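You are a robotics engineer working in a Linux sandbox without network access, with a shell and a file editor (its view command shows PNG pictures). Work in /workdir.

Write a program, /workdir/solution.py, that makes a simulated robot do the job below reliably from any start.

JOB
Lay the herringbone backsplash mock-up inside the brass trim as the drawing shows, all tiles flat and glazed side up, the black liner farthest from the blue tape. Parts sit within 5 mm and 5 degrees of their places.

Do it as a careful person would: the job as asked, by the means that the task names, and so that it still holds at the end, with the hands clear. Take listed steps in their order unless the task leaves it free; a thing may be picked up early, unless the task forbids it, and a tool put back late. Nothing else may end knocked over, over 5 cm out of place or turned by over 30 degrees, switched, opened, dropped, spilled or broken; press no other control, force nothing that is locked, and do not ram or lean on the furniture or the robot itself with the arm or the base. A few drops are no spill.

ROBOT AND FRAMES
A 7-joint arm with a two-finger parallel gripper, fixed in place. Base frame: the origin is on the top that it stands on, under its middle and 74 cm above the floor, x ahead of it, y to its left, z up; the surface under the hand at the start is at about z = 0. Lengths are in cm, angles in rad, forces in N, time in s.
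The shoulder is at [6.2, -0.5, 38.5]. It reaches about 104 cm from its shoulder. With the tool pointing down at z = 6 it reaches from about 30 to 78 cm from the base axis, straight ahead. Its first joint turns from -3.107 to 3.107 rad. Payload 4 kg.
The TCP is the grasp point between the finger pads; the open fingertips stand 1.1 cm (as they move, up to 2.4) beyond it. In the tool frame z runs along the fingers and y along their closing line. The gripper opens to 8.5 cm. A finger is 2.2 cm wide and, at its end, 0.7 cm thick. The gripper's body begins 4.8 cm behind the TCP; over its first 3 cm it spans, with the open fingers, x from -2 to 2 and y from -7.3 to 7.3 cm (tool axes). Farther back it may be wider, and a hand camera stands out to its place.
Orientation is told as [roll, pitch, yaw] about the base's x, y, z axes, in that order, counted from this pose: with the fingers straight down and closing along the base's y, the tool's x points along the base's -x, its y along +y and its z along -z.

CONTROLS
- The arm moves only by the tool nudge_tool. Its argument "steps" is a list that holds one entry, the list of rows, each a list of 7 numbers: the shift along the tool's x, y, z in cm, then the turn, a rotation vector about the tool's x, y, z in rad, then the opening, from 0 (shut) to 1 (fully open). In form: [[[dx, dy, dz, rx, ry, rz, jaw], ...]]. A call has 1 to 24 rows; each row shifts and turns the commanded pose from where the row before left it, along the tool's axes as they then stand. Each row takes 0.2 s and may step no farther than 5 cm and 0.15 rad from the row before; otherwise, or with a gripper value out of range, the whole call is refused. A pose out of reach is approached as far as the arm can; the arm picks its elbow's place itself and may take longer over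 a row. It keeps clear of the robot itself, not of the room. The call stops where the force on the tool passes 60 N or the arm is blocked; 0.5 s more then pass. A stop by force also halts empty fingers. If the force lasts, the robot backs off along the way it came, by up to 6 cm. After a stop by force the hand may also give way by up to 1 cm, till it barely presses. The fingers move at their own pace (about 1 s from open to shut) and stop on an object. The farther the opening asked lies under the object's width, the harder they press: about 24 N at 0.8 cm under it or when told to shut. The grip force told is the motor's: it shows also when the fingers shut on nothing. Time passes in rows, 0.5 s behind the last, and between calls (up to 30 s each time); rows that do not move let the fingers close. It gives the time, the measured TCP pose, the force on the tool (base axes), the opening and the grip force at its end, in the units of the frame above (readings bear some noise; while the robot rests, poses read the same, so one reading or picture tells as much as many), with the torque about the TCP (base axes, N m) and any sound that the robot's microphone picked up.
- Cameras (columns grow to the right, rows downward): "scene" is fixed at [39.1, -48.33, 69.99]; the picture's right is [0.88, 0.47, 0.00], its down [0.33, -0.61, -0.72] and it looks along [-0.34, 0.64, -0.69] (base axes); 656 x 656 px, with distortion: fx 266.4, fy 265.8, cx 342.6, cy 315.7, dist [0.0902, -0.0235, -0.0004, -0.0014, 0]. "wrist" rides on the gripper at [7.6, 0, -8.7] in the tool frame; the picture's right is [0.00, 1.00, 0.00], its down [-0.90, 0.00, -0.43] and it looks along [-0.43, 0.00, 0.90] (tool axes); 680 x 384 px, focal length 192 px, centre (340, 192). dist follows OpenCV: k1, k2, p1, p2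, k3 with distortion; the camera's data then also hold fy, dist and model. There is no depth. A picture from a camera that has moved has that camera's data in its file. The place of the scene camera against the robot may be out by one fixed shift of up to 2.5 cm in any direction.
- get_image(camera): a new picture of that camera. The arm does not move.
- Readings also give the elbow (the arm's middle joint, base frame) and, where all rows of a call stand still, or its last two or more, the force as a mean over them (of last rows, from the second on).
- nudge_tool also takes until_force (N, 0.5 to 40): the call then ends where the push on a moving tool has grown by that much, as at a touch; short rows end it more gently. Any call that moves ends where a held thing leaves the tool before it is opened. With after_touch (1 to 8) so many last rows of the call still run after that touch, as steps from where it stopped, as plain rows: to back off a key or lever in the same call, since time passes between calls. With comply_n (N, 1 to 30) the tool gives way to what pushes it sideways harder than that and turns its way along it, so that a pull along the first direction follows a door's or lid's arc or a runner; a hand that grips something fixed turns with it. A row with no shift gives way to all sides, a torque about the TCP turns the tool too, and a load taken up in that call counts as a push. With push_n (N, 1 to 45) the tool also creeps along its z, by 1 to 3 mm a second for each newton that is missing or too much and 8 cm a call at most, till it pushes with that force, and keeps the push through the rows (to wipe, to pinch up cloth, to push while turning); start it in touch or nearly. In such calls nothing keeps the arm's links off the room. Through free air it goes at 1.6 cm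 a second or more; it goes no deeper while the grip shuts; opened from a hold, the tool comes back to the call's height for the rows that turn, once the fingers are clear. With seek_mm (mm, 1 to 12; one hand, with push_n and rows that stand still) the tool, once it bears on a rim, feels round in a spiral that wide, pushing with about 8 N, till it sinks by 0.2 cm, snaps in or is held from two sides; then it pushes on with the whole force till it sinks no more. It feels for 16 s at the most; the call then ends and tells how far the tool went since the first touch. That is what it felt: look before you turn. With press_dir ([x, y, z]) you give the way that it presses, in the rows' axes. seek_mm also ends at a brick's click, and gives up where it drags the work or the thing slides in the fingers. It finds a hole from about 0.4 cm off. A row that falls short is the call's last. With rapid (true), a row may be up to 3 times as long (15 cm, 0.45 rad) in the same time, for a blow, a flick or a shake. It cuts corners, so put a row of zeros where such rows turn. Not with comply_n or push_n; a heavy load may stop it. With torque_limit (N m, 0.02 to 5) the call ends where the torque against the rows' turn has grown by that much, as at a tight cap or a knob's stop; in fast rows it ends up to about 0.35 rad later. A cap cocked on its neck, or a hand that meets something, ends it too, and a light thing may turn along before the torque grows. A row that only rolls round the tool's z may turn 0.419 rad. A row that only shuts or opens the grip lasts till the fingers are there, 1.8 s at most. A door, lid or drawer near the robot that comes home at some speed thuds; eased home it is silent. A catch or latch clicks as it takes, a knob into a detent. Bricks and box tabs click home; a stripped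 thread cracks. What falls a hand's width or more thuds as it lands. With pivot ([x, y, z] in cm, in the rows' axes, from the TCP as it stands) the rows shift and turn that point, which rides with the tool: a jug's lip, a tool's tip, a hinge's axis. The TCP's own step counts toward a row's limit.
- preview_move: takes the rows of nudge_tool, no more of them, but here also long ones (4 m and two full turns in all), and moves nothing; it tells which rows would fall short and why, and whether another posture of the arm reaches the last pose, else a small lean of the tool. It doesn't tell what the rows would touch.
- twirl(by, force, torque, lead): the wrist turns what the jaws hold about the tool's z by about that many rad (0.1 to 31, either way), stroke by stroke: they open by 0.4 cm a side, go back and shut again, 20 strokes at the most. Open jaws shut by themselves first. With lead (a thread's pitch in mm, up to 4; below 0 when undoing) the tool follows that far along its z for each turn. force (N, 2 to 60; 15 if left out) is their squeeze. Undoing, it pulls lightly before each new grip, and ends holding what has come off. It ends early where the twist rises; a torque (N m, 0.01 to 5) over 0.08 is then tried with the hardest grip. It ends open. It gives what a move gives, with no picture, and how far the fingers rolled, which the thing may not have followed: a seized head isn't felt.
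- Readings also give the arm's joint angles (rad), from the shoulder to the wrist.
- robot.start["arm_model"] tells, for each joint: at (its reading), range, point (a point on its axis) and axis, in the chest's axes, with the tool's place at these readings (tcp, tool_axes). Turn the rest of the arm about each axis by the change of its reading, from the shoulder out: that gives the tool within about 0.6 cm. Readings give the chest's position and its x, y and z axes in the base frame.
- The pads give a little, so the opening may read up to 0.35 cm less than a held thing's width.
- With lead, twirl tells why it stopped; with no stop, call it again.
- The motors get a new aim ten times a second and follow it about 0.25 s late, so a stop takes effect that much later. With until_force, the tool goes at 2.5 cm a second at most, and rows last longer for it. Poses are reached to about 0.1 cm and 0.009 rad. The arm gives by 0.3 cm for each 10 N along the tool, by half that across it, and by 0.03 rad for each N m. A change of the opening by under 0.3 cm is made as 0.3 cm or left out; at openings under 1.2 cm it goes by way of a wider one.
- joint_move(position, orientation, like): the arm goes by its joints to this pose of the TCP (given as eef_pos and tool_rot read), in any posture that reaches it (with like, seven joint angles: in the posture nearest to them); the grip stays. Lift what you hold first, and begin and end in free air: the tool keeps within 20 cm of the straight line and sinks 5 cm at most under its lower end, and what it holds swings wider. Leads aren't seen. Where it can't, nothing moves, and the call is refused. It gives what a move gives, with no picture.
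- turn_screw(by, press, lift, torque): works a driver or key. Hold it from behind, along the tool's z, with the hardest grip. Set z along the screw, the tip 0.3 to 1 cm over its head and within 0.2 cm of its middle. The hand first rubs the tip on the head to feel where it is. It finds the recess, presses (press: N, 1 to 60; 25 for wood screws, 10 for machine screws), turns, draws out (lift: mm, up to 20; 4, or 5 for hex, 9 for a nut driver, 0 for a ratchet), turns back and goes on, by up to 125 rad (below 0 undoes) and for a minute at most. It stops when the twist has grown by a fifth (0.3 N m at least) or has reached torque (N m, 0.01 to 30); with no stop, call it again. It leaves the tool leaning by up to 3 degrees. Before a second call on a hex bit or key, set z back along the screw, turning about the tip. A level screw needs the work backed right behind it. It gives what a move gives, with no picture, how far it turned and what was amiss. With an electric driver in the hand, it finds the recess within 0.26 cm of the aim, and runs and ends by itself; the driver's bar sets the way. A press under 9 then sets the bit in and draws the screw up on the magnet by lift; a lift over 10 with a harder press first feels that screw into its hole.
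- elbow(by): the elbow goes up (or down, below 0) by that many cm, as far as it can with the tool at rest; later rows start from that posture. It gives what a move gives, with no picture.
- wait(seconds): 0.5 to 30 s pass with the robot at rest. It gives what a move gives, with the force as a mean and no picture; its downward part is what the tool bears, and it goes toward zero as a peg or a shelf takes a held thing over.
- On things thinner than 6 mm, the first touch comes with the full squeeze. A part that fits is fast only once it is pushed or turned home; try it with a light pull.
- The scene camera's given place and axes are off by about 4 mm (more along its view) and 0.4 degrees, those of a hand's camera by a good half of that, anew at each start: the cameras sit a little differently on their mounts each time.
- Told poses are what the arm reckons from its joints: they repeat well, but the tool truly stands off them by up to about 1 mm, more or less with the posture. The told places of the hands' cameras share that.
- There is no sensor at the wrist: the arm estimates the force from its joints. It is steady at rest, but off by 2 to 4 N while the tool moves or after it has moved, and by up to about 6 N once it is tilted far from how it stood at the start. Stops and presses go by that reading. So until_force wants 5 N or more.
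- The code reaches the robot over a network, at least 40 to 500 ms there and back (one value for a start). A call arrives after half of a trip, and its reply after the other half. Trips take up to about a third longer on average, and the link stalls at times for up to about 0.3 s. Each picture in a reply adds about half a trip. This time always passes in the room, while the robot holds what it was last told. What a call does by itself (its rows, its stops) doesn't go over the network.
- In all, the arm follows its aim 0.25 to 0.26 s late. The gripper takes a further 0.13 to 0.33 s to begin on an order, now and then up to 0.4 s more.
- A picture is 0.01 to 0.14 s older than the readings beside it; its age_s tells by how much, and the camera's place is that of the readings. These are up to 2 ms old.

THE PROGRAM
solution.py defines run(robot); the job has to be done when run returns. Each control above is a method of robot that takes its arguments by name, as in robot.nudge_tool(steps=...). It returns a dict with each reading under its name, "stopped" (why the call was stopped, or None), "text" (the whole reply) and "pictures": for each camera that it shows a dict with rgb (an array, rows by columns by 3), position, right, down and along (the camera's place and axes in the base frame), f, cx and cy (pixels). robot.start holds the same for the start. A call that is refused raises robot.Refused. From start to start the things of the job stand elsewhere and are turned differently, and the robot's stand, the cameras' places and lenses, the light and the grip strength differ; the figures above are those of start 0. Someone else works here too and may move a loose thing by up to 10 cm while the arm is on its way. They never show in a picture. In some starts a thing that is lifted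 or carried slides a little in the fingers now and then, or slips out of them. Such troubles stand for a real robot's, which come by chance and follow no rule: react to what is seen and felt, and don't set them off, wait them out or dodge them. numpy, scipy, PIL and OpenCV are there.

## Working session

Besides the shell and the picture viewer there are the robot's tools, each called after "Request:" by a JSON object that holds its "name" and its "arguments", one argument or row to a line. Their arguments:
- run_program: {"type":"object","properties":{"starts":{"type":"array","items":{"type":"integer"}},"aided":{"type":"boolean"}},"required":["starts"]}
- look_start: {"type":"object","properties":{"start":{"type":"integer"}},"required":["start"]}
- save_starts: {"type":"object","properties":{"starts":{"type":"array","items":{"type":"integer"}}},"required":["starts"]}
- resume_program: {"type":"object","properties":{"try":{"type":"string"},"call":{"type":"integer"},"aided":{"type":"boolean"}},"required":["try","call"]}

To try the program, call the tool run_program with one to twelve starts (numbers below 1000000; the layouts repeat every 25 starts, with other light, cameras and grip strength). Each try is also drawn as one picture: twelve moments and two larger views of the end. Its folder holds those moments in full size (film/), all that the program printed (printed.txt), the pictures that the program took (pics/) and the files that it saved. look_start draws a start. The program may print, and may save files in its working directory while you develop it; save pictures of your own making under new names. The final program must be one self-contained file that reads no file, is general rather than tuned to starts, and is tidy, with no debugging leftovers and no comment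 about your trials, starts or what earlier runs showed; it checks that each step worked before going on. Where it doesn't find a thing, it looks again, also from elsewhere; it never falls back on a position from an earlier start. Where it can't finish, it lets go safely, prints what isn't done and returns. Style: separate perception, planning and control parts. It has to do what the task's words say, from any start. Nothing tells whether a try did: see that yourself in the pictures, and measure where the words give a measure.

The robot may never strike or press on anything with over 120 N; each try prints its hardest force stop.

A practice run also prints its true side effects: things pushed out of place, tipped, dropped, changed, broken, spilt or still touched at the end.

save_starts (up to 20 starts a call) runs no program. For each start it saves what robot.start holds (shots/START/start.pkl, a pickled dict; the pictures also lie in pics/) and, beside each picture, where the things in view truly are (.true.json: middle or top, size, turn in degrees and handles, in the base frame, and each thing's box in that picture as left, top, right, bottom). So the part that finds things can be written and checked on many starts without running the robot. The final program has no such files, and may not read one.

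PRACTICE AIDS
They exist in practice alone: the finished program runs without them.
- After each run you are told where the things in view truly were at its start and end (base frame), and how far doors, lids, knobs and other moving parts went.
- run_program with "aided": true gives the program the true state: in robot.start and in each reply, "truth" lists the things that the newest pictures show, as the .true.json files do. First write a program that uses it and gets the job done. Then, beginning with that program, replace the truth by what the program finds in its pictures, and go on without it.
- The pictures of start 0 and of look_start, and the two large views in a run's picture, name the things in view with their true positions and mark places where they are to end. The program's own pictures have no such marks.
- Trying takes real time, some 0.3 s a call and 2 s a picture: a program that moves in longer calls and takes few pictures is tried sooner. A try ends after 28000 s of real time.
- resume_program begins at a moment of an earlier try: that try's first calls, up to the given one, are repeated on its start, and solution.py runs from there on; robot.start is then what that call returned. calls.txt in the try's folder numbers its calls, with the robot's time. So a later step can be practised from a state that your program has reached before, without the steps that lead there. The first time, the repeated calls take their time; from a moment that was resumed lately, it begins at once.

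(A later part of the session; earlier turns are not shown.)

```bash
cd /workdir; cat src/c_fit.py src/d_things.py
```

```text
@dataclass
class Edge:
    """Sample points on a straight edge of a body, in the body's frame. response(inside, outside)
    tells how much a pair of colours looks like this edge."""
    points: np.ndarray
    along: np.ndarray
    outward: np.ndarray
    response: object


def brass_edge(inside, outside):
    return (inside - outside) @ (0.5, 0.5, -1.0)


def any_edge(inside, outside):
    return np.linalg.norm((inside - outside) @ np.array([[0.2, 0.2, 0.2], [1.0, -1.0, 0], [0.7, 0, -0.7]]).T, axis=-1)


def face_edge(inside, outside):
    """Any edge that has neither brass nor wood on its inner side."""
    return any_edge(inside, outside) * np.clip((0.6 - tones(inside)[..., 0]) / 0.2, 0, 1)


def white_edge(inside, outside):
    return 60 * (tones(inside) - tones(outside)) @ (-0.7, 0, 0.7)


def green_edge(inside, outside):
    return (inside - outside) @ (-1.5, 1.5, 0)


def joint_edge(inside, outside):
    return (inside - outside) @ (0.2, 0.2, 0.2)


def box_edges(half, eye, top, bottom, response, spacing=0.5):
    """The four sides of a box as seen from eye: the top edge of each side that faces away,
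    and the edge at the height bottom of each that faces the eye (left out if bottom is None)."""
    edges = []
    for axis, sign in itertools.product((0, 1), (1, -1)):
        outward, along = sign * np.eye(3)[axis], np.eye(3)[1 - axis]
        z = top if eye @ outward < half[axis] else bottom
        if z is not None:
            length = half[1 - axis] - 0.35
            steps = np.linspace(-length, length, max(4, int(2 * length / spacing)))
            edges.append(Edge(outward * half[axis] + steps[:, None] * along + (0, 0, z), along, outward, response))
    return edges


def trace_edge(view, camera, body, edge, reach):
    """Finds the edge in the picture within reach pixels of where the pose body puts it.

    Returns the model points found, their pixels, the normals there, and how many were in view.
    """
    pixels = view.project(apply(body, edge.points), camera)
    tangent = view.project(apply(body, edge.points + 0.05 * edge.along), camera) - pixels
    tangent /= np.linalg.norm(tangent, axis=1, keepdims=True) + 1e-9
    normal = tangent[:, ::-1] * (1, -1)
    outward = view.project(apply(body, edge.points + 0.05 * edge.outward), camera) - pixels
    normal *= np.sign(np.sum(normal * outward, 1, keepdims=True))
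    offsets = np.arange(-reach - 1, reach + 1.01, 0.25)
    lines = pixels[:, None, None] + np.arange(-1.5, 2)[:, None, None] * tangent[:, None, None]
    profile = view.sample(lines + offsets[:, None] * normal[:, None, None]).mean(1)
    strength, offsets = edge.response(profile[:, :-6], profile[:, 6:]), offsets[4:-4]
    before, peak, after = strength[:, :-2], strength[:, 1:-1], strength[:, 2:]
    merit = peak * (peak >= before) * (peak > after) * np.exp(-0.5 * (offsets / reach) ** 2)
    pick = np.arange(len(pixels)), merit.argmax(1)
    bend = np.minimum(before[pick] - 2 * peak[pick] + after[pick], -1e-6)
    shift = offsets[pick[1]] + 0.25 * np.clip(0.5 * (before[pick] - after[pick]) / bend, -1, 1)
    found = pixels + shift[:, None] * normal
    visible = view.sees(pixels)
    good = visible & view.sees(found) & (merit[pick] > 5)
    return edge.points[good], found[good], normal[good], visible.sum()


def fit_edges(views, model, edges_of, spread, reaches):
    """Fits parameters to edges. model(parameters) gives the body's pose and the cameras' poses,
    spread how far each parameter is expected to stray from zero.

    Returns the parameters and, for each edge, how many of its points agree and how many are in view.
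    """
    spread = np.asarray(spread, float)
    state, unit = np.zeros(len(spread)), np.eye(len(spread))

    def misses(trial):
        body, cameras = model(trial * spread)
        return [np.sum(normal * (found - views[index].project(apply(body, points), cameras[index])), 1)
                for index, points, found, normal, _ in traces]

    for reach in reaches:
        body, cameras = model(state * spread)
        traces = [(index, *trace_edge(view, camera, body, edge, reach))
                  for index, (view, camera) in enumerate(zip(views, cameras))
                  for edge in edges_of(local(body, camera[:3, 3]))]
        miss = np.concatenate(misses(state))
        slope = np.array([(np.concatenate(misses(state + 1e-3 * step)) - miss) / 1e-3 for step in unit]).T
        change = np.zeros(len(spread))
        for scale in np.geomspace(reach, 0.4, 6):
            weighted = slope.T / (1 + ((miss + slope @ change) / scale) ** 2)
            change = -np.linalg.solve(weighted @ slope + unit, weighted @ miss + state)
        state += change
    support = [((np.abs(miss) < 1.4).sum(), trace[-1]) for miss, trace in zip(misses(state), traces)]
    return state * spread, np.array(support)


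def fit_body(views, body, edges_of, spread, reaches):
    """The pose near body that fits the edges best, and the edges' support."""
    cameras = [view.camera for view in views]
    values, support = fit_edges(views, lambda values: (body @ motion(values), cameras), edges_of, spread, reaches)
    return body @ motion(values), support


def share(support):
    return support[:, 0].sum() / max(support[:, 1].sum(), 10)


def trim_edges(eye):
    return box_edges(FIELD_HALF + TRIM_WIDTH, eye, TRIM_HEIGHT, 0.0, brass_edge, 0.8)


def trim_outline(board, out, height):
    return apply(board, rectangle(FIELD_HALF + out, height))


def board_likeness(views, board):
    """How much the spot looks like an empty brass frame with blue tape on its near side."""
    def warmth(points):
        return tones(median_colours(views, apply(board, points)[None]))[0, :, 0]

    ridge = []
    for edge in box_edges(FIELD_HALF + TRIM_WIDTH / 2, np.zeros(3), 0.4, None, brass_edge):
        across = np.array([warmth(edge.points + shift * edge.outward) for shift in np.arange(-1.5, 1.6, 0.3)])
        profile = np.nan_to_num(across).mean(1)
        ridge.append(profile[3:-3].max() - max(profile[:3].min(), profile[-3:].min()))
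    strip = box_points((-5, -BOARD_HALF[1] + 0.3, 0), (5, -BOARD_HALF[1] + 1.3, 0), 0.4)
    bluest = [np.sort(np.nan_to_num(-warmth(strip * (1, side, 1)), nan=-1))[-20:].mean() for side in (1, -1)]
    return np.clip(np.array(ridge) / 0.25, 0, 1).mean() * np.clip((bluest[0] - bluest[1]) / 0.3, 0, 1)


def find_board(views):
    """The rough pose of the board, or None."""
    spots = find_rectangles(views, (20, 0), 65, BOARD_TOP, {"board": 2 * BOARD_HALF}, 0.4)[:8]
    options = [(score * board_likeness(views, T @ pose(yaw=turn)), T @ pose(yaw=turn))
               for score, _, T in spots for turn in (0, np.pi)]
    likeness, board = max(options, key=lambda option: option[0], default=(0, None))
    return board if likeness > 0.2 else None


def calibrate(views, board):
    """Fits the board's place and the camera's mounting error together to the trim in all views."""
    def model(values):
        mount = motion(values[3:9])
        cameras = [pose(shift) @ view.told @ mount for view, shift in zip(views, values[9:].reshape(-1, 3))]
        return board @ pose((*values[:2], 0), values[2]), cameras

    spread = np.r_[3, 3, 0.2, [0.8] * 3, [0.015] * 3, [0.03] * 3 * len(views)]
    values, support = fit_edges(views, model, trim_edges, spread, (6, 3, 2))
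    return model(values)[0], motion(values[3:9]), share(support)


def register(view, board, parts):
    """The board's pose as this view has it, which takes up the arm's own error at this posture."""
    seen, support = fit_body([view.without(parts)], board, trim_edges, (0.2, 0.2, 0, 0, 0, 0.003), (3, 2))
    return seen if share(support) > 0.5 else board


def frame_outlines(view):
    """Corner pixels of the four-sided patches of ochre and green in a view, clockwise."""
    warmth, greenness, _ = np.moveaxis(tones(cv2.GaussianBlur(view.rgb, (0, 0), 0.6)), -1, 0)
    for level in (0.35, 0.25, 0.45, 0.15, 0.55):
        mask = ((warmth > level) | (greenness > 0.25)).astype(np.uint8)
        for contour in cv2.findContours(mask, cv2.RETR_LIST, cv2.CHAIN_APPROX_SIMPLE)[0]:
            hull = cv2.convexHull(contour)
            if cv2.contourArea(hull) > 4000:
                corners = cv2.approxPolyDP(hull, 0.02 * cv2.arcLength(hull, True), True)[:, 0]
                if len(corners) == 4:
                    yield corners


def find_drawing(view):
    """The pose of the drawing and the tiles that it shows, or None."""
    corners = rectangle(FRAME_HALF)
    heights = FRAME_HEIGHT + corners[:, 1] * np.sin(SHEET_TILT)
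    eye = view.camera[:3, 3]
    for outline, first in itertools.product(list(frame_outlines(view)), range(4)):
        rays = np.c_[(np.roll(outline, first, 0) - view.centre) / view.focal, np.ones(4)] @ view.camera[:3, :3].T
        points = eye + rays * ((heights - eye[2]) / np.minimum(rays[:, 2], -0.01))[:, None]
        right = points[1] + points[2] - points[0] - points[3]
        sheet = pose(points.mean(0), np.arctan2(right[1], right[0]), 0, SHEET_TILT)
        if np.abs(apply(sheet, corners) - points).max() < 2.5:
            sheet, support = fit_body([view], sheet, lambda _: box_edges(FRAME_HALF, np.zeros(3), 0, None, brass_edge, 1),
                                      (2, 2, 2, 0.05, 0.02, 0.05), (6, 3, 2))
            pattern = read_pattern(view, sheet) if share(support) > 0.6 else None
            if pattern:
                return sheet, pattern
    return None


def read_pattern(view, sheet):
    """The drawing's tiles as (colour, cells), or None if they do not add up to the stock."""
    def look(cell, x, y):
        x, y = np.meshgrid((cell[0] - COLUMNS // 2) * DRAWN_CELL + x, DRAWN_BOTTOM + (cell[1] + 0.5) * DRAWN_CELL + y)
        return tones(view.sample(view.project(apply(sheet, np.stack([x, y, 0 * x], -1)))))

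    patch, crossing = np.linspace(-1.5, 1.5, 7), np.linspace(-1.4, 1.4, 29) + DRAWN_CELL / 2
    cells = list(itertools.product(range(COLUMNS), range(ROWS)))
    colour = {cell: "green" if np.median(look(cell, patch, patch)[..., 1]) > 0.2 else "white" for cell in cells}
    joints = []
    for cell, axis in itertools.product(cells, (0, 1)):
        other = (cell[0] + 1 - axis, cell[1] + axis)
        if colour.get(other) == colour[cell]:
            lightness = look(cell, *(crossing, patch)[::1 - 2 * axis])[..., 2].mean(axis)
            joints.append((np.median(lightness) - lightness.min(), cell, other))
    pairs = [joint[1:] for joint in sorted(joints)[:sum(n for (kind, _), n in STOCK.items() if kind == "long")]]
    paired = [cell for pair in pairs for cell in pair]
    pattern = [(colour[tile[0]], tile) for tile in pairs + [(cell,) for cell in cells if cell not in paired]]
    kinds = [("long" if len(tile) == 2 else "square", name) for name, tile in pattern] + [("liner", "black")]
    complete = len(set(paired)) == len(paired) and all(kinds.count(key) == count for key, count in STOCK.items())
    return pattern if complete else None


def easel_frame(sheet):
    return pose((*sheet[:2, 3], 0), yaw_of(sheet))


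def easel_points(sheet):
    points = box_points(*EASEL, 5)
    points[:, 1] = np.maximum(points[:, 1], EASEL[0][1] + points[:, 2] / np.tan(SHEET_TILT))
    return apply(easel_frame(sheet), points)


def adjoining(part, edge, depth, neighbours):
    """Which of an edge's points have a neighbour beside them at this depth under the part's top."""
    beside = apply(part.pose, edge.points * (1, 1, 0) + 0.4 * edge.outward - (0, 0, depth))
    return np.any([box_distance(local(other.pose, beside), *other.box) < 0 for other in neighbours], axis=0)


def tile_edges(tile, eye, neighbours):
    """A tile's outline: its top edges, but on the sides that face the eye the lower border of the glaze,
    unless a neighbour hides it."""
    edges = box_edges(np.array(tile.box[1][:2]) - BEVEL, eye, 0.0, -GLAZE[tile.colour], face_edge)
    for edge in edges:
        jointed = adjoining(tile, edge, 0.4, neighbours)
        if np.sum(jointed) > 3:
            edge.points, edge.response = edge.points[jointed] * (1, 1, 0), joint_edge
        elif tile.colour == "white":
            edge.response = white_edge
        elif edge.points[0, 2] < 0:
            edge.response = green_edge
    return edges


def liner_edges(liner, eye, neighbours):
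    """The liner's outline: the crest of its round top, but on the sides that face the eye its foot,
    or the top of the tiles that hide the foot."""
    length, width, height = SIZES["liner"]
    radius = width / 2
    edges = box_edges((length / 2, radius), eye, -BEVEL, -height, any_edge)
    for edge in edges:
        side = edge.outward[1]
        if side and side * eye[1] < radius:
            rise = np.arctan2(radius - side * eye[1], eye[2] + radius)
            edge.points[:, 1:] = side * radius * np.cos(rise), radius * (np.sin(rise) - 1)
        elif side and np.mean(adjoining(liner, edge, height - 0.6, neighbours)) > 0.5:
            edge.points[:, 1:] = side * (radius + 0.1), SIZES["long"][2] - height
    return edges


def fit_part(views, part, spread=(0.6, 0.6, 0, 0, 0, 0.08), reaches=(5, 3, 2), neighbours=()):
    """The part's pose fitted to its edges, and how well its worst side in view is borne out."""
    def edges_of(eye):
        return (liner_edges if part.kind == "liner" else tile_edges)(part, eye, neighbours)

    fitted, support = fit_body(views, part.pose, edges_of, spread, reaches)
    agreeing, in_view = support.reshape(-1, 4, 2).sum(0).T
    shares = agreeing[in_view > 3] / in_view[in_view > 3]
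    return fitted, float(0.7 * shares.min() + 0.3 * shares.mean()) if len(shares) > 1 else 0.0


def board_grey(views, board):
    """The tones of the bare board, which serve as the neutral reference."""
    points = apply(board, box_points((-10, -8, 0), (10, 8, 0), 1))[None]
    return np.nanmedian(tones(median_colours(views, points))[0], 0)


def colour_of(views, part, grey):
    """The colour of a part's face or None. Since glare spoils colours, a tile goes by its greenest spots
    and the liner by its darkest view, in which it has to be darker and colder than shadows are."""
    points = apply(part.pose, box_points(*np.array(part.box) * (0.85, 0.7, 0), 0.5) - (0, 0, 0.3 * (part.kind == "liner")))[None]
    faces = [tones(view.colours(points))[0] - grey for view in views]
    faces = [face[np.isfinite(face[:, 0])] for face in faces]
    faces = [face for face in faces if len(face) > 12]
    if not faces:
        return None
    if part.kind == "liner":
        return "black" if min(np.median(face @ (2, 0, 1)) for face in faces) < -0.35 else None
    return "green" if max(np.percentile(face[:, 1], 85) for face in faces) > 0.1 else "white"


def is_seen(views, part, grey, support, needed):
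    """Whether a part is really there. The liner's edges change as it rolls, but its black gives it away."""
    return colour_of(views, part, grey) == "black" if part.kind == "liner" else support > needed


def find_parts(views, centre, half, grey, is_free):
    """The parts that lie on the table round centre, the clearest first. is_free(part) tells
    whether a part could lie there at all."""
    shapes = {"long": SIZES["long"][:2], "square": SIZES["square"][:2], "liner": (26.2, 2.0)}
    parts = []
    for score, kind, T in find_rectangles(views, centre, half, SIZES["long"][2], shapes):
        part = Part(kind, None, raised(T, SIZES[kind][2] - T[2, 3]))
        if score < 0.55 or not is_free(part) or any(other.distance(part.points(1)).min() < -0.6 for other in parts):
            continue
        part.colour = colour_of(views, part, grey)
        if part.colour:
            starts = [part.at(part.pose @ pose((x, 0, 0))) for x in ((0, 0.45, -0.45) if kind == "liner" else (0,))]
            part.pose, support = max((fit_part(views, start) for start in starts), key=lambda fit: fit[1])
            if is_seen(views, part, grey, support, 0.2):
                parts.append(part)
    return parts


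def fit_anyhow(views, part, others):
    """The pose of a part that may lie askew on other things, and how well it is borne out.
    The liner's round top does not show how far it is rolled."""
    roll = 0 if part.kind == "liner" else 0.08
    return fit_part(views, part, (0.4, 0.4, 0.3, roll, 0.06, 0.04), (6, 3, 2), others)


def find_strays(views, part, others, board, grey):
    """Where a part may have fallen near where it was, perhaps onto the board or onto other parts.
    Yields poses, each with a score."""
    known = [apply(other.pose, rectangle(other.box[1])) for other in others]
    known += [apply(board, rectangle(BOARD_HALF))] + [trim_outline(board, out, TRIM_HEIGHT) for out in (0, TRIM_WIDTH)]
    blind, (length, width, height) = views[0].blind_to(known), SIZES[part.kind]
    spots = [spot for level in np.arange(5) * 0.62 for spot in find_rectangles(
        [blind], part.pose[:2, 3], 12 + length / 2, level + height, {part.kind: (length, width)}, 0.15, against_anything)[:4]]
    straight_down = [(0.4, part.kind, part.flat_on(level).pose) for level in (0, board[2, 3])]
    for score, _, T in sorted(spots, key=lambda spot: -spot[0])[:10] + straight_down:
        T, support = fit_anyhow(views, part.at(T), others)
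        if is_seen(views, part.at(T), grey, support, 0.4) and colour_of(views, part.at(T), grey) == part.colour:
            yield T, score + support
```

```bash
cd /workdir; cat src/e_plan.py
```

```text
# ----------------------------------------------------------------------------- planning

PITCH = 5.15          # tiles are laid a little closer than drawn, which leaves room for the last ones
MARGIN = 0.15         # between the trim and the first row or column
CROWDING = 0.15       # how far a laid tile may reach into the room of the next ones
BITES = {"long": 0.3, "square": 0.3, "liner": 0.8}    # height of the fingertips over a part's bottom
FINGER_GAP = 0.07     # between the fingertips and what lies under them as a part is let go
LIFT_OFF = 2.2        # how far the hand rises straight up before it goes sideways


@dataclass(eq=False)
class Slot:
    """A place in the board's frame: drawn is where the drawing has its middle, place the part as it is
    to be laid, and part the one that lies there."""
    place: Part
    drawn: np.ndarray
    part: Part = None
    settled: bool = False

    def __str__(self):
        x, y = self.drawn
        return f"the {self.place.colour} {self.place.kind} part at {x:+.0f}, {y:+.0f} cm from the board's middle"

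    def takes(self, part):
        return (part.kind, part.colour) == (self.place.kind, self.place.colour)


def plan_slots(pattern, side):
    """The slots in laying order: from one corner by the tape, so that each part comes to lie against
    its neighbours from the far side and from side (1: the right, -1: the left). The liner is last."""
    def inward(cell):
        return (cell[0] if side > 0 else COLUMNS - 1 - cell[0]), cell[1]

    waiting = [(colour, [inward(cell) for cell in cells]) for colour, cells in pattern]
    slots, filled = [], set()
    while waiting:
        ready = [(colour, cells) for colour, cells in waiting
                 if all(below in filled or below in cells or min(below) < 0
                        for i, j in cells for below in ((i - 1, j), (i, j - 1)))]
        colour, cells = min(ready, key=lambda tile: min(cell[::-1] for cell in tile[1]))
        waiting.remove((colour, cells))
        filled.update(cells)
        laid, drawn = (((np.mean(cells, 0) + 0.5) * pitch + margin - FIELD_HALF) * (side, 1)
                       for pitch, margin in ((PITCH, MARGIN), (CELL, 0.05)))
        kind = "long" if len(cells) == 2 else "square"
        upright = cells[0][1] != cells[-1][1]
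        slots.append(Slot(Part(kind, colour, pose((*laid, SIZES[kind][2]), upright * np.pi / 2)), drawn))
    _, width, height = SIZES["liner"]
    middle = np.array([0, FIELD_HALF[1] - width / 2 - 0.1])
    return slots + [Slot(Part("liner", "black", pose((0, middle[1] - 0.08, height))), middle)]


def tool_pose(position, heading, lean=0.0):
    """Fingers down and the camera towards heading; a positive lean points the fingers towards it too."""
    return pose(position, heading, -lean) @ np.diag([1.0, -1, -1, 1])


def backed_off(tool, distance):
    return tool @ pose((0, 0, -distance))


def twist_of(tool):
    """About the angle of the last joint: zero with the camera on the outer side."""
    return wrap(yaw_of(tool) - polar(backed_off(tool, HAND)[:3, 3])[1])


def in_reach(tool):
    wrist = backed_off(tool, HAND)[:3, 3]
    return 24.75 < np.linalg.norm(wrist - SHOULDER) < 71.8 and polar(wrist)[0] > 12 and abs(twist_of(tool)) < 2.45


def upright_posture(tool):
    """Joint angles near those that reach this pose with the elbow straight up."""
    wrist = backed_off(tool, HAND)[:3, 3]
    (radius, azimuth), span = polar(wrist), np.linalg.norm(wrist - SHOULDER)
    elbow = np.arccos(np.clip((span ** 2 - UPPER_ARM ** 2 - FOREARM ** 2) / (2 * UPPER_ARM * FOREARM), -1, 1))
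    shoulder = np.arctan2(radius, wrist[2] - SHOULDER[2]) - np.arctan2(
        FOREARM * np.sin(elbow), UPPER_ARM + FOREARM * np.cos(elbow))
    pointing = np.arctan2(tool[:2, 2] @ (np.cos(azimuth), np.sin(azimuth)), -tool[2, 2])
    return [azimuth, shoulder, 0.0, elbow, 0.0, np.pi - shoulder - elbow - pointing, twist_of(tool)]


def hand_points(opening):
    """Points on the gripper, its cameras and the wrist in the tool frame."""
    boxes = [((-2, -6.5, -8), (2, 6.5, -5)), ((-6, -2.5, -12), (3, 2.5, -7)), ((3, -4.5, -11.5), (9.7, 4.5, -8.3)),
             ((-4.5, -4.7, -18), (8, 4.7, -14)), ((-4, -4, -30), (4, 4, -22))]
    return np.vstack(gripper_pieces(opening) + [box_points(low, high, 4) for low, high in boxes])


def finger_prints(tool, narrow, wide):
    """Points on the last 1.5 cm of both fingers as they move between two openings."""
    tip = fingertip(narrow)
    points = np.vstack([box_points((-1.15, narrow / 2 + 0.05, tip - 1.5), (1.15, wide / 2 + thickness + 0.05, end), 0.4)
                        for thickness, end in ((TIP_THICKNESS, tip), (FINGER_THICKNESS, tip - TIP_LENGTH))])
    return apply(tool, np.vstack([points, points * (1, -1, 1)]))


class World:
    """What is known about the table: the board, the easel and the parts."""

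    def __init__(self, board, sheet, pattern):
        self.board, self.easel = board, easel_frame(sheet)
        self.side = 1 if local(board, SHOULDER)[0] < 0 else -1
        self.home = np.array([-self.side, -1])                # towards the corner that is laid first
        self.slots = plan_slots(pattern, self.side)
        self.parts = []
        self.on_top = apply(board, rectangle(BOARD_HALF))     # points known to be over the table
        self.blocked = []                                     # poses of the tool at which it met something

    @property
    def loose(self):
        return [part for part in self.parts if all(part is not slot.part for slot in self.slots)]

    def without(self, part):
        other = copy.copy(self)
        other.parts = [known for known in self.parts if known is not part]
        return other

    def off_board(self, points):
        return box_distance(local(self.board, points)[..., :2], -BOARD_HALF, BOARD_HALF)

    def clearance(self, points):
        """How far the points stay from the robot's stand and from the easel."""
        beside = local(self.easel, points)
        before = beside[..., 2] * np.cos(SHEET_TILT) - (beside[..., 1] - EASEL[0][1]) * np.sin(SHEET_TILT)
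        easel = np.maximum(box_distance(beside, *EASEL), before).min()
        return min(easel - 0.5, *(box_distance(points, low, high).min() for low, high in STAND))

    def floor(self, points, margin=0.1):
        """The height of the highest thing under each point."""
        off_field = box_distance(local(self.board, points)[..., :2], -FIELD_HALF, FIELD_HALF)
        on_trim = np.abs(off_field - TRIM_WIDTH / 2) < TRIM_WIDTH / 2 + margin
        heights = (self.off_board(points) < margin) * self.board[2, 3] + on_trim * TRIM_HEIGHT
        for part in self.parts:
            heights = np.maximum(heights, (part.distance(points) < margin) * part.top)
        return heights

    def headroom(self, points, margin=0.1):
        """How far the points could sink before one of them touches something."""
        return np.min(points[:, 2] - self.floor(points, margin))

    def overlaps(self, part):
        """Whether a part lies on or under something other than the table."""
        return self.without(part).floor(part.points(1), -0.2).max() > 0

    def could_lie(self, part):
        """Whether a part would rest on something there without cutting into the board or another part."""
        points = part.points(0.6)
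        depth = self.board[2, 3] * (self.off_board(points) < -0.4) - points[:, 2]
        return depth.max() < 0.45 and self.headroom(points, 0.3) < 0.5 and all(
            np.linalg.norm(part.pose[:3, 3] - other.pose[:3, 3]) > 0.8
            and box_distance(local(other.pose, points), *other.box).min() > -0.45 for other in self.parts)

    def riding_side(self, part):
        """The outward direction of the side on which a part rests on the trim or on another part, or None."""
        others = self.without(part)
        base = others.floor(part.points(1), -0.3).min()
        options = [(0.0, None)]
        for edge in box_edges(part.box[1][:2], np.zeros(3), part.box[0][2], None, None):
            side, opposite = (apply(part.pose, edge.points * (sign, sign, 1)) for sign in (1, -1))
            ledge = others.floor(side).max() - base
            rise = side[:, 2].mean() - np.clip(opposite[:, 2].mean(), base - 0.1, base + 0.25)
            if ledge > 0.3 and rise > 0.6 * ledge:
                options.append((rise, part.pose[:3, :3] @ edge.outward))
        return max(options, key=lambda option: option[0])[1]

    def misfit(self, slot, part):
        """The shift in the board's frame that would bring a part to a slot, and how far it is turned."""
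        seen = between(self.board, part.turned_like(self.board @ slot.place.pose))
        return slot.place.pose[:2, 3] - seen[:2, 3], abs(wrap(yaw_of(seen) - yaw_of(slot.place.pose)))

    def lies_right(self, slot):
        shift, turn = self.misfit(slot, slot.part)
        off_drawing = np.linalg.norm(slot.place.pose[:2, 3] - shift - slot.drawn)
        return off_drawing < 0.4 and turn < 0.06 and self.riding_side(slot.part) is None

    def crowds(self, slot):
        """Whether a part lies so far out of its slot that it takes room from those still to be laid."""
        shift, _ = self.misfit(slot, slot.part)
        return max(shift * self.home) > CROWDING and not all(other.part for other in self.slots)

    def lies_near(self, slot, part):
        """Whether a part could be pushed to a slot from where it lies."""
        (x, y), turn = self.misfit(slot, part)
        return abs(x) < 1.2 and -14 < y < 1.2 and turn < 0.15 and part.pose[2, 3] < self.board[2, 3] + SIZES[part.kind][2] + 0.8

    def admits(self, tool, opening):
        return (in_reach(tool) and self.clearance(apply(tool, hand_points(opening))) > 0.6
                and not any(is_near(tool, blocked, 0.7, 0.12) for blocked in self.blocked))


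@dataclass
class Grip:
    tool: np.ndarray
    opening: float
    final: bool       # whether the part can be laid from this grip, or has to be set down first


def plan_grip(world, part):
    """The best way to take a part, or None: upright and by its middle if possible."""
    _, width, height = SIZES[part.kind]
    world, options = world.without(part), []
    on_table = part.top < height + 0.1
    shifts = {"long": (0, 1.5, -1.5, 3, -3), "square": (0, 0.8, -0.8), "liner": (2.5, 3.5, 0, -2.5, 5, -5)}[part.kind]
    for turn, (rank, shift), step in itertools.product(part.turns, enumerate(shifts), range(-10, 11)):
        lean = 0.075 * step
        bites = (0.25,) if lean else BITES[part.kind] + np.array([0, 0.2, 0.4])
        for bite, gap in itertools.product(bites, (0.7, 0.35, 0.2)):
            final = on_table and bite == BITES[part.kind] and rank < (2 if part.kind == "liner" else 3)
            touch = part.pose @ turn @ tool_pose((shift, 0, bite - height + 1.1 * abs(np.sin(lean))), 0, lean)
            tool = backed_off(touch, fingertip(width))
            cost = (5 * (not final) + 6 * abs(lean) + 0.5 * abs(shift - shifts[0]) + 6 * (0.7 - gap)
                    + 0.2 * abs(twist_of(tool)) + 0.5 * bite)
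            options.append((cost, Grip(tool, width + 2 * gap, final)))
    for _, grip in sorted(options, key=lambda option: option[0]):
        way = [backed_off(grip.tool, back) for back in (0, 3.5, 7)] + [raised(grip.tool, LIFT_OFF)]
        if (all(world.admits(tool, grip.opening) for tool in way)
                and world.headroom(finger_prints(grip.tool, width, grip.opening)) > 0.08):
            return grip
    return None


def plan_hold(world, part, held, target):
    """The pose like target (or turned to look the same) in which the arm can best hold the part, or None.
    held is the part's pose in the tool frame."""
    width, options = SIZES[part.kind][1], []
    for turn in part.turns:
        tool = target @ turn @ np.linalg.inv(held)
        if all(world.admits(raised(tool, up), width + 1) for up in (0, 3, 6)):
            floor = world.without(part).floor(finger_prints(tool, width, width + 0.8)).max()
            options.append((floor + 0.2 * abs(twist_of(tool)), target @ turn))
    return min(options, key=lambda option: option[0])[1] if options else None


def plan_put_down(world, slot, part, held):
    """Where to let the part go, in the board's frame: in its slot or, where the arm does not reach that,
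    farther from the tape and a little aside, from where it can be pushed home. None if there is no such place."""
    room = FIELD_HALF[0] - (world.side * slot.place.points()[:, 0]).max()
    for lane in (0, *np.arange(2.0, 16, 0.5)):
        aside = np.clip(room - 0.15, 0, 0.4 if lane > 4 else 0.1) * (lane > 0)
        target = plan_hold(world, part, held, world.board @ pose((aside * world.side, lane, 0)) @ slot.place.pose)
        if target is not None:
            return between(world.board, target)
    return None


def plan_descent(world, part, held, place):
    """The part's way into its place, in the board's frame: over it, down beside it, across to its
    neighbours and down to where it is let go. The liner first dips the end that is farther from the
    fingers and butts it against the trim."""
    others, width = world.without(part), SIZES[part.kind][1]
    prints = finger_prints(world.board @ place @ np.linalg.inv(held), width, width + 0.8)
    drop = max(0.1, FINGER_GAP - others.headroom(prints))
    inward = world.side
    if part.kind == "liner":
        inward, place = np.sign(place[0, 0]), place @ pose((-0.15, 0, 0))
    aside = pose((0.5 * inward, 0.45, 0)) @ place
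    glide = max(drop, 0.28 - others.headroom(part.at(world.board @ aside).points(0.4), 0.05))
    across, down = [raised(place, glide)], raised(place, drop)
    if part.kind == "liner":
        down = down @ pose(pitch=(0.05 - drop) / part.box[1][0])
        across = [pose((0.5 * inward, 0, 0)) @ step for step in (across[0], down)] + [down]
    return raised(aside, 2.0), raised(aside, glide), across, down


def plan_rest(world, part, held, tool):
    """A free spot on the table, a little way off, from which the part can be taken upright; or None."""
    table = cv2.convexHull(world.on_top[:, :2].astype(np.float32))
    start, options = tool @ held, []
    for radius, azimuth, twist in itertools.product(range(30, 66, 3), np.arange(-2.2, 2.2, 0.08), (0, 0.8, -0.8, 1.5)):
        spot = pose(around(radius, azimuth, SIZES[part.kind][2]), azimuth + twist)
        if cv2.pointPolygonTest(table, tuple(spot[:2, 3]), True) > -3:
            options.append((abs(np.linalg.norm(spot[:2, 3] - start[:2, 3]) - 12) + 4 * abs(twist), spot))
    low, high = np.array(part.box)
    room = box_points(low - (1, 3.2, 0), high + (1, 3.2, 0), 1)
    for _, spot in sorted(options, key=lambda option: option[0]):
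        if world.without(part).floor(apply(spot, room), 0.6).max() == 0 and world.clearance(apply(spot, room)) > 3:
            target = plan_hold(world, part, held, spot)
            if target is not None:
                return target
    return None


@dataclass
class Shove:
    path: list        # the tool's poses, from the part on
    opening: float
    way: np.ndarray   # how the part is to move
    on_top: bool = False      # whether the fingers take it along by pressing on its face


def plan_shove(world, part, direction, distance, drift=np.zeros(3)):
    """A push that moves a part by distance along a level direction, and at the end also by drift across it;
    or None. It is made with the edges of the open fingers, else with the back of the closed ones."""
    world, corners = world.without(part), part.points()
    half = np.array(part.box[1][:2])
    axis = np.argmax(np.abs(direction @ part.pose[:3, :2]))
    face = part.pose[:3, 3] - direction * half[axis]
    run_up = 0.5 + np.max((face - corners) @ direction)
    bottom, top = np.sort(corners[np.argsort(corners @ direction)[:4], 2])[1:3]

    def pusher(travel, lowest):
        if quarter % 2:
            ahead = FINGER_THICKNESS if top - lowest > TIP_LENGTH else TIP_THICKNESS
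        else:
            ahead = 1.1 * np.cos(lean) + max(-np.tan(lean) * (1 - quarter), 0) * (top - lowest)
        tip = np.r_[(face + direction * (travel - ahead))[:2], lowest + 1.1 * abs(np.sin(lean))]
        heading = np.arctan2(direction[1], direction[0]) + quarter * np.pi / 2
        return backed_off(tool_pose(tip, heading, lean), fingertip(opening))

    inward = direction[:2] @ (face - SHOULDER)[:2] < 0
    for quarters in ((2, 0) if inward else (0, 2)), (1, 3):
        for lean, quarter in itertools.product(sorted(np.linspace(-0.6, 0.6, 25), key=abs), quarters):
            opening = 0.0 if quarter % 2 else float(np.clip(2 * (half[1 - axis] - FINGER_THICKNESS) - 0.7, 0, 6))
            if not in_reach(pusher(distance, bottom)):
                continue
            prints = [finger_prints(pusher(travel, 0), opening, opening) for travel in np.linspace(-run_up, distance, 12)]
            lowest = max(-world.headroom(np.vstack(prints)), bottom) + 0.2
            if quarter % 2 and top - lowest < TIP_LENGTH + 0.25:
                lowest = max(lowest, top - TIP_LENGTH + 0.1)
            path = [pusher(travel, lowest) for travel in (-run_up, max(distance - 2, 0), distance)]
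            path[-1] = pose(drift) @ path[-1]
            way = [*path, raised(path[0], 4), backed_off(path[-1], 6)]
            if lowest + 2.2 * abs(np.sin(lean)) * (lean * (1 - quarter) > 0 or quarter % 2) < top - 0.2 and all(
                    world.admits(tool, opening) for tool in way):
                return Shove(path, opening, direction * distance + drift)
    return None


def plan_drag(world, part, way):
    """A move of a tile under the closed fingertips, which needs no room beside it; or None."""
    for lean, eighth in itertools.product(sorted(np.linspace(-0.45, 0.45, 13), key=abs), (0, 1, -1, 2, -2)):
        heading = polar(part.pose[:3, 3])[1] + eighth * np.pi / 4
        start = tool_pose(part.pose[:3, 3], heading, lean) @ pose((1.1 * np.sign(round(lean, 3)), 0, -fingertip(0)))
        path = [start, pose(way) @ start]
        if all(world.admits(tool, 0) for tool in (*path, raised(start, 4), backed_off(path[1], 6))):
            return Shove(path, 0.0, way, on_top=True)
    return None


def plan_move(world, part, direction, distance, drift=np.zeros(3)):
    """A shove from the side or, for a tile that cannot be got at from there, a drag; or None."""
    shove = plan_shove(world, part, direction, distance, drift)
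    return shove if shove or part.kind == "liner" else plan_drag(world, part, direction * (distance + 0.1) + drift)


def plan_correction(world, slot, extra):
    """The shove that a tile needs most to lie flat in its slot, or None if it needs none or none can be made.
    A shove towards its neighbours, which stop it, goes farther by extra."""
    (shift, turn), riding = world.misfit(slot, slot.part), world.riding_side(slot.part)
    axes = world.board[:3, :2]
    if riding is not None:
        axis = np.argmax(np.abs(riding @ axes))
        sign = -np.sign(riding @ axes[:, axis])
        return plan_move(world, slot.part, sign * axes[:, axis], max(sign * shift[axis], 0) + 0.12 + extra)
    for axis in np.argsort(-np.abs(shift)):
        homeward = shift[axis] * world.home[axis] > 0
        if abs(shift[axis]) > (CROWDING if homeward else 0.2) or turn > 0.035:
            limit = 0.3 * min(abs(shift[axis]), 2)
            drift = np.clip(shift[1 - axis], -limit, limit) * axes[:, 1 - axis]
            direction = np.copysign(1, shift[axis]) * axes[:, axis]
            shove = plan_move(world, slot.part, direction, abs(shift[axis]) + extra * homeward, drift)
            if shove:
                return shove
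    return None


def plan_seating(world, slot):
    """The shove that takes the liner's higher end, or else its far side, off the trim; or None."""
    liner = slot.part
    rise, (_, shift) = liner.pose[2, 0], world.misfit(slot, liner)[0]
    if abs(rise) > 0.01:
        return plan_shove(world, liner, -np.sign(rise) * pose(yaw=yaw_of(liner.pose))[:3, 0], 0.35)
    if shift < 0.15:
        return plan_shove(world, liner, -world.board[:3, 1], max(-shift, 0) + 0.2)
    return None


def plan_freeing(world, part):
    """A shove after which a part that cannot be gripped now can be, or None."""
    others = world.without(part)
    quarters = (0, 2) if part.kind == "liner" else range(4)     # the liner would topple if pushed sideways
    for distance, quarter in itertools.product((2.5, 1.4, 4, 7, 10, 14, 19), quarters):
        heading = yaw_of(part.pose) + quarter * np.pi / 2
        direction = np.array([np.cos(heading), np.sin(heading), 0])
        way = [part.at(pose(direction * travel) @ part.pose) for travel in np.linspace(1, distance, int(distance) + 1)]
        if all(others.headroom(step.points(1), -0.15) > -0.3 for step in way) and plan_grip(others, way[-1]):
            shove = plan_move(world, part, direction, distance)
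            if shove:
                return shove
    return None


def can_be_taken(world, part):
    return bool(plan_grip(world, part) or plan_freeing(world, part))


def plan_touch(world, spot):
    """The heading with which the closed fingers can best come down on a spot."""
    headings = polar(spot)[1] + np.array([0, 0.8, -0.8, 1.6, -1.6, 2.3, -2.3])
    return max(headings, key=lambda heading: world.admits(raised(tool_pose(spot, heading), fingertip(0) - 0.6), 0))


def plan_choice(world, slot):
    """The loose part to take next for a slot: the one that is easiest to bring there or, if that one is
    hemmed in, the neighbour that has to go first. None if no part for the slot is known."""
    def effort(part):
        grip = plan_grip(world, part)
        return grip is None, not (grip and grip.final), np.linalg.norm(part.pose[:2, 3] - world.board[:2, 3])

    best = min(filter(slot.takes, world.loose), key=effort, default=None)
    if best is None or can_be_taken(world, best):
        return best
    neighbours = sorted(set(world.loose) - {best}, key=lambda part: best.distance(part.points(1)).min())
    return next((part for part in neighbours[:3] if can_be_taken(world.without(part), best)), best)


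def plan_views(world, part, tool):
    """Two poses near tool that show the whole part ahead of the fingers from well apart."""
    corners, options = part.points(), []
    for eighth, ahead, beside in itertools.product(range(8), (1, 4, 7, 10), (0, 3.5, -3.5, 7, -7, 12, -12, 16, -16)):
        view = tool_pose((*part.pose[:2, 3], 11.5), yaw_of(part.pose) + eighth * np.pi / 4) @ pose((-ahead, beside, 0))
        x, y, _ = local(view, corners).T
        if x.min() > -4.5 and x.max() < 12.7 and np.abs(y).max() < 21 and in_reach(view):
            options.append((0.3 * abs(beside) + 3 * abs(twist_of(view) - twist_of(tool)), view))
    views = [view for _, view in sorted(options, key=lambda option: option[0]) if world.admits(view, FULL_OPENING)]
    eyes = [(view @ CAMERA)[:3, 3] for view in views]
    apart = [min(np.linalg.norm(eye - eyes[0]), 12) for eye in eyes]
    return [views[0], views[int(np.argmax(apart))]] if views else []


def stance(tool):
    """A pose as radius, azimuth, height, turn against the azimuth, and lean."""
    radius, azimuth = polar(tool[:3, 3])
    wrist_azimuth = polar(backed_off(tool, HAND)[:3, 3])[1]
    turn = twist_of(tool) + wrap(wrist_azimuth - azimuth)
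    return np.array([radius, azimuth, tool[2, 3], turn, np.arcsin(tool[2, 0])])


def tool_at(values):
    """The pose for a stance."""
    return tool_pose(around(*values[:3]), values[1] + values[3], values[4])


def arc(here, there):
    """Poses about 3 cm apart after one stance up to another."""
    count = int(np.linalg.norm((there - here) * (1, (here[0] + there[0]) / 2, 1, 25, 30)) / 3) + 1
    return [tool_at(values) for values in np.linspace(here, there, count + 1)[1:]]


def plan_route(world, start, goal, height, opening, load):
    """Legs from start to goal, each a list of poses: up to height, in short arcs round the stand, and
    down. load holds the points of a held part in the tool frame."""
    points = np.vstack([hand_points(opening), load])
    needed = min(1.5, *(world.clearance(apply(tool, points)) - 0.2 for tool in (start, goal)))

    def margin(tools):
        return min(0, *(world.clearance(apply(tool, points)) - needed - 0.5 * (not in_reach(tool)) for tool in tools))

    def lift(end, level):
        """The stances just over an end and at the level, drawn away from the stand if that is needed."""
        rise = max(level - end[2], 0)
        clear = end + (0, 0, min(rise, LIFT_OFF), 0, 0)
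        tops = [end + (out, 0, rise, 0, 0) for out in (0, 2, 5, 9, -2)]
        return clear, max(tops, key=lambda top: margin(arc(clear, top)))

    options = []
    for rise in (0, 4, 10, 26):
        (clear_a, top_a), (clear_b, top_b) = (lift(stance(tool), height + rise) for tool in (start, goal))
        for radius in (None, 33, 40, 28, 50):
            corners = [top_a] + [np.r_[radius, top[1], height + rise, top[3], 0] for top in (top_a, top_b) if radius] + [top_b]
            legs = [[tool_at(clear_a), tool_at(top_a)]]
            for here, there in zip(corners, corners[1:]):
                stops = np.linspace(here, there, int(np.max(np.abs(there - here) / (16, 1, 16, 5, 0.4))) + 2)
                legs += [arc(a, b) for a, b in zip(stops, stops[1:])]
            legs.append([tool_at(clear_b), goal])
            options.append((margin(sum(legs, [])), legs))
            if options[-1][0] == 0:
                return legs
    return max(options, key=lambda option: option[0])[1]
```

```bash
cd /workdir; sed -n 1,300p src/f_ctrl.py
```

```text
# ----------------------------------------------------------------------------- control

SURVEY_HEIGHT = 38.0
TRAVEL_HEIGHT = 9.5
PATIENCE = 32         # steps in a row that may pass without a part coming to lie right
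FIRST_STATIONS = [(33, 1.05, 0), (45, 1.05, 0.35), (45, 0, 0.35), (33, 0, 0), (33, -1.05, 0), (45, -1.05, 0.35)]
OTHER_STATIONS = [(40, 1.55, 0.1), (58, 1.3, 0), (58, 0.55, 0.1), (58, -0.5, 0.1), (56, -1.2, 0), (36, -1.8, 0.1)]


class Unfinished(Exception):
    """The job cannot go on."""


class Setback(Exception):
    """A step did not work and is worth another try after a fresh look."""


class Arm:
    """Moves the tool to poses in the base frame. Keeps track of the pose last commanded (aim),
    of the part in the fingers (load) and of that part's pose in the tool frame (held)."""

    def __init__(self, robot):
        self.robot, self.reading = robot, robot.start
        self.aim = self.measured
        self.jaw = min(1.0, self.opening / FULL_OPENING)
        self.load = self.held = None

    @property
    def measured(self):
        return pose(self.reading["eef_pos"], *self.reading["tool_rot"][::-1]) @ np.diag([-1.0, 1, -1, 1])

    @property
    def opening(self):
        return self.reading["opening"]

    def grips(self, part):
        return -0.45 < self.opening - SIZES[part.kind][1] < 0.25

    def holding_at(self, target):
        """The tool's pose that puts the load at target."""
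        return target @ np.linalg.inv(self.held)

    def arrived(self, goal):
        """Takes in the reading after a move and tells whether the tool got to goal."""
        there = not self.reading["stopped"] and is_near(goal, self.measured, 0.5, 0.04)
        self.aim = goal if there else self.measured
        if self.load:
            self.load.pose = self.aim @ self.held
            if not self.grips(self.load):
                self.load.lost, self.load = True, None
                raise Setback("a part slipped out of the fingers")
        return there

    def follow(self, poses, step=4.0, opening=None, **options):
        """Goes through the poses in straight lines; returns whether the last one was reached."""
        if opening is not None:
            self.jaw = min(1.0, opening / FULL_OPENING)
        path = [self.aim]
        for goal in poses:
            start, change = path[-1], vector_of(between(path[-1], goal))
            count = int(max(np.linalg.norm(change[:3]) / step, np.linalg.norm(change[3:]) / 0.14)) + 1
            path += [start @ motion(change * (index + 1) / count) for index in range(count)]
        for first in range(0, len(path) - 1, 24):
            stretch = path[first:first + 25]
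            rows = [[*map(float, vector_of(between(a, b))), float(self.jaw)] for a, b in zip(stretch, stretch[1:])]
            self.reading = self.robot.nudge_tool(steps=[rows], **options)
            if not self.arrived(stretch[-1]):
                return False
        return True

    def set_opening(self, opening):
        self.follow([self.aim], opening=opening)

    def swing(self, goal):
        """Goes to a pose in free air by the joints, which keeps the elbow up and the wrist untwisted."""
        angles = Rotation.from_matrix(goal[:3, :3] @ np.diag([-1.0, 1, -1])).as_euler("xyz")
        try:
            self.reading = self.robot.joint_move(position=goal[:3, 3].tolist(), orientation=angles.tolist(),
                                                 like=[float(angle) for angle in upright_posture(goal)])
        except self.robot.Refused:
            return False
        return self.arrived(goal)

    def travel(self, world, goal, opening=None):
        """Goes to goal over everything that lies on the table."""
        height, load = TRAVEL_HEIGHT, np.zeros((0, 3))
        if self.load:
            load = self.load.at(self.held).points(3)
            tops = [part.top for part in world.without(self.load).parts]
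            height = max(tops + [world.board[2, 3] + TRIM_HEIGHT]) + 2.2 + load[:, 2].max()
        up, *arcs, down = plan_route(world, self.aim, goal, height, max(opening or 0, self.opening), load)
        self.follow(up, opening=opening)
        for leg in arcs:
            if not (is_near(self.aim, leg[-1], 0.1, 0.01) or self.swing(leg[-1]) or self.follow(leg)):
                raise Setback("the arm did not get through")
        if not (is_near(self.aim, goal, 0.02, 0.002) or self.follow(down)):
            raise Setback("the arm did not get there")

    def picture(self):
        return self.robot.get_image(camera="wrist")["pictures"]["wrist"]


class Scout:
    """Takes the wrist camera round and keeps the world up to date."""

    def __init__(self, arm):
        self.arm = arm
        self.mount, self.screens = np.eye(4), []
        self.world = self.grey = None

    def look(self):
        view = View(self.arm.picture(), self.arm.opening, self.mount, self.screens)
        if not is_near(self.arm.aim, view.tool, 0.13, 0.011):
            self.arm.aim = view.tool
        return view

    def look_from(self, tool):
        self.arm.travel(self.world, tool, FULL_OPENING)
        return self.look()

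    def look_from_above(self, stations):
        """Views from high up, at stations given as radius, azimuth and lean."""
        arm = self.arm
        if polar(arm.aim[:3, 3])[1] < 0:
            stations = stations[::-1]
        tools = [tool_pose(around(radius, azimuth, SURVEY_HEIGHT), azimuth, lean) for radius, azimuth, lean in stations]
        if not self.world:
            arm.follow([raised(arm.aim, max(SURVEY_HEIGHT + 1 - arm.aim[2, 3], 0))], opening=FULL_OPENING)
        views, missed = [], []
        for tool in tools:
            if self.go_to_station(tool):
                views.append(self.look())
            else:
                missed.append(tool)
        return views + [self.look() for tool in missed if self.go_to_station(tool)]

    def go_to_station(self, tool):
        """Returns whether the tool got there."""
        if not self.world:
            return self.arm.swing(tool)
        try:
            self.arm.travel(self.world, tool, FULL_OPENING)
        except Setback:
            return False
        return True

    def look_at_board(self, turns=(1.5, -1.5)):
        """Close views of the board from several sides."""
        radius, azimuth = polar(self.world.board[:3, 3])
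        return [self.look_from(tool_pose(around(max(radius, 28), azimuth, 17), azimuth + turn)) for turn in turns]

    def survey(self):
        """Finds the board, the drawing and the parts, and calibrates the camera on the trim."""
        views = self.look_from_above(FIRST_STATIONS)
        board = find_board(views)
        if board is None:
            views += self.look_from_above(OTHER_STATIONS)
            board = find_board(views)
        if board is None:
            raise Unfinished("the board was not found")
        board, self.mount, _ = calibrate(views, board)
        sheet, pattern = self.read_drawing(board, views)
        self.screens = [easel_points(sheet)]
        self.world = world = World(board, sheet, pattern)
        views += self.look_at_board()
        world.board, self.mount, support = calibrate(views, board)
        if support < 0.6:
            raise Unfinished("the trim could not be measured")
        for view in views:
            view.calibrate(self.mount, self.screens)
        self.grey = board_grey(views, world.board)
        self.take_stock(views)
        world.on_top = np.vstack([world.on_top] + [part.points() for part in world.parts])
        return world

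    def read_drawing(self, board, views):
        """Looks beyond the board from where a person would stand, then further round."""
        for turn, (y, lean) in itertools.product((0, 0.6, -0.6, 1.3, -1.3), ((2, 0.7), (8, 0.6), (15, 0.5))):
            spot = apply(board @ pose(yaw=turn), (0, y, SURVEY_HEIGHT))
            tool = tool_pose(spot, yaw_of(board) + np.pi / 2 + turn, lean)
            if in_reach(tool) and self.arm.swing(tool):
                views.append(self.look())
                found = find_drawing(views[-1])
                if found:
                    return found
        raise Unfinished("the drawing could not be read")

    def on_table(self, part):
        return self.world.off_board(part.pose[:3, 3]) > 0 and self.world.clearance(part.pose[None, :3, 3]) > 0

    def take_stock(self, views):
        """Lists the parts that are still to be laid, looking again from elsewhere if some are missing."""
        world = self.world
        for again in (False, True):
            views = views + (self.look_from_above(OTHER_STATIONS) if again else [])
            open_slots = [slot for slot in world.slots if not slot.part]
            world.parts = [slot.part for slot in world.slots if slot.part]
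            for part in find_parts(views, (20, 0), 80, self.grey, self.on_table):
                slot = next((slot for slot in open_slots if slot.takes(part)), None)
                if slot:
                    open_slots.remove(slot)
                    world.parts.append(part)
            if not open_slots:
                return

    def refresh(self, view, centre, half):
        """Updates the parts that lie free on the table round centre; returns those that were seen."""
        heaped = [part for part in self.world.loose if self.world.overlaps(part)]
        found = [new for new in find_parts([view], centre, half, self.grey, self.on_table)
                 if all(part.distance(new.pose[:3, 3]) > 0 for part in heaped)]
        seen = []
        for reach in (2.5, 16):
            for new in list(found):
                known = [(np.linalg.norm(part.pose[:2, 3] - new.pose[:2, 3]), part) for part in self.world.loose
                         if part.kind == new.kind and part not in seen + heaped and (reach < 5 or part.colour == new.colour)]
                distance, part = min(known, key=lambda option: option[0], default=(np.inf, None))
                if distance < reach:
                    part.pose = new.pose
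                    seen.append(part)
                    found.remove(new)
        return seen

    def on_board(self, view):
        """The view with its camera moved so that the trim appears where the world has it."""
        board = self.world.board
        view.camera = board @ between(register(view, board, self.world.parts), view.camera)
        return view

    def fit(self, views, part):
        """Corrects the pose of a part that may lie askew; returns whether the pictures show it."""
        others = self.world.without(part)
        part.pose, support = fit_anyhow(views, part, others.parts)
        floor = others.floor(part.points(1), -0.4)
        if np.ptp(floor) < 0.2 and self.world.riding_side(part) is None:
            flat, flat_support = fit_part(views, part.flat_on(floor.max()), (0.3, 0.3, 0, 0, 0, 0.03), (4, 2), others.parts)
            if flat_support > 0.7 * support:
                part.pose, support = flat, max(support, flat_support)
        return is_seen(views, part, self.grey, support, 0.35)

    def measure(self, part):
        """Looks at a part on the board from two sides."""
        views = [self.on_board(self.look_from(tool)) for tool in plan_views(self.world, part, self.arm.aim)]
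        if not (views and self.fit(views, part)):
            part.lost = True
            raise Setback("a part is not where it was put")

    def inspect(self):
        """Looks at everything that has been laid; slots whose parts do not lie right count as not settled."""
        views = [self.on_board(view) for view in self.look_at_board((2.2, 0.75, -0.75, -2.2))]
        for slot in self.world.slots:
            if slot.part:
                known = slot.part.pose
                if not self.fit(views, slot.part):
                    slot.part.pose, slot.settled = known, False
                else:
                    slot.settled = self.world.lies_right(slot) and not self.world.crowds(slot)

    def locate(self, part):
        """Finds a lost part: near where it was, then on the board, and at last anywhere on the table.
        Places that earlier searches came up with in vain count for less."""
        world, others = self.world, self.world.without(part)
        for centre, height in ((part.pose, 5), (part.pose, 15), (world.board, 12)):
            guess = part.at(centre).flat_on(0)
            views = [self.look_from(raised(tool, height)) for tool in plan_views(world, guess, self.arm.aim)]
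            strays = find_strays(views, guess, others.parts, world.board, self.grey) if views else []
            options = [(score - 0.2 * sum(np.linalg.norm(T[:2, 3] - spot) < 1.5 for spot in part.found_at), T)
                       for T, score in strays if others.could_lie(part.at(T))]
            if options:
                part.pose, part.lost = max(options, key=lambda option: option[0])[1], False
                self.fit(views, part)
                part.found_at.append(part.pose[:2, 3])
                return True
        self.take_stock(self.look_from_above(FIRST_STATIONS))
        return False

    def confirm(self, part, view):
        """Corrects the pose of a part that is about to be gripped, or reports that it has gone."""
        seen, support = fit_part([view], part, (0.4, 0.3, 0, 0, 0, 0.04), (8, 4, 2), self.world.without(part).parts)
        may_be_rolled = part.found_at and colour_of([view], part.at(seen), self.grey) == "black"
        if support < 0.2 and not may_be_rolled:
            part.lost = True
            raise Setback("a part has been moved")
        part.pose = seen

    def take_up(self, part):
        """Measures how a part lies in the fingers that have just closed on it and centred it."""
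        view = self.look()
        held = between(view.tool, part.turned_like(view.tool))
        centred = pose((held[0, 3], 0, held[2, 3]), 0, -np.arcsin(held[2, 0]), np.pi)
        part.pose, _ = fit_part([view], part.at(view.tool @ centred), (0.2, 0.05, 0, 0, 0, 0.005), (5, 3, 2))
        self.arm.load, self.arm.held = part, between(view.tool, part.pose)
        part.found_at.clear()

    def arm_error(self):
        """What has to be added to poses over the board for the arm's own error at this posture."""
        board = self.world.board
        return register(self.look(), board, self.world.parts) @ np.linalg.inv(board)
```

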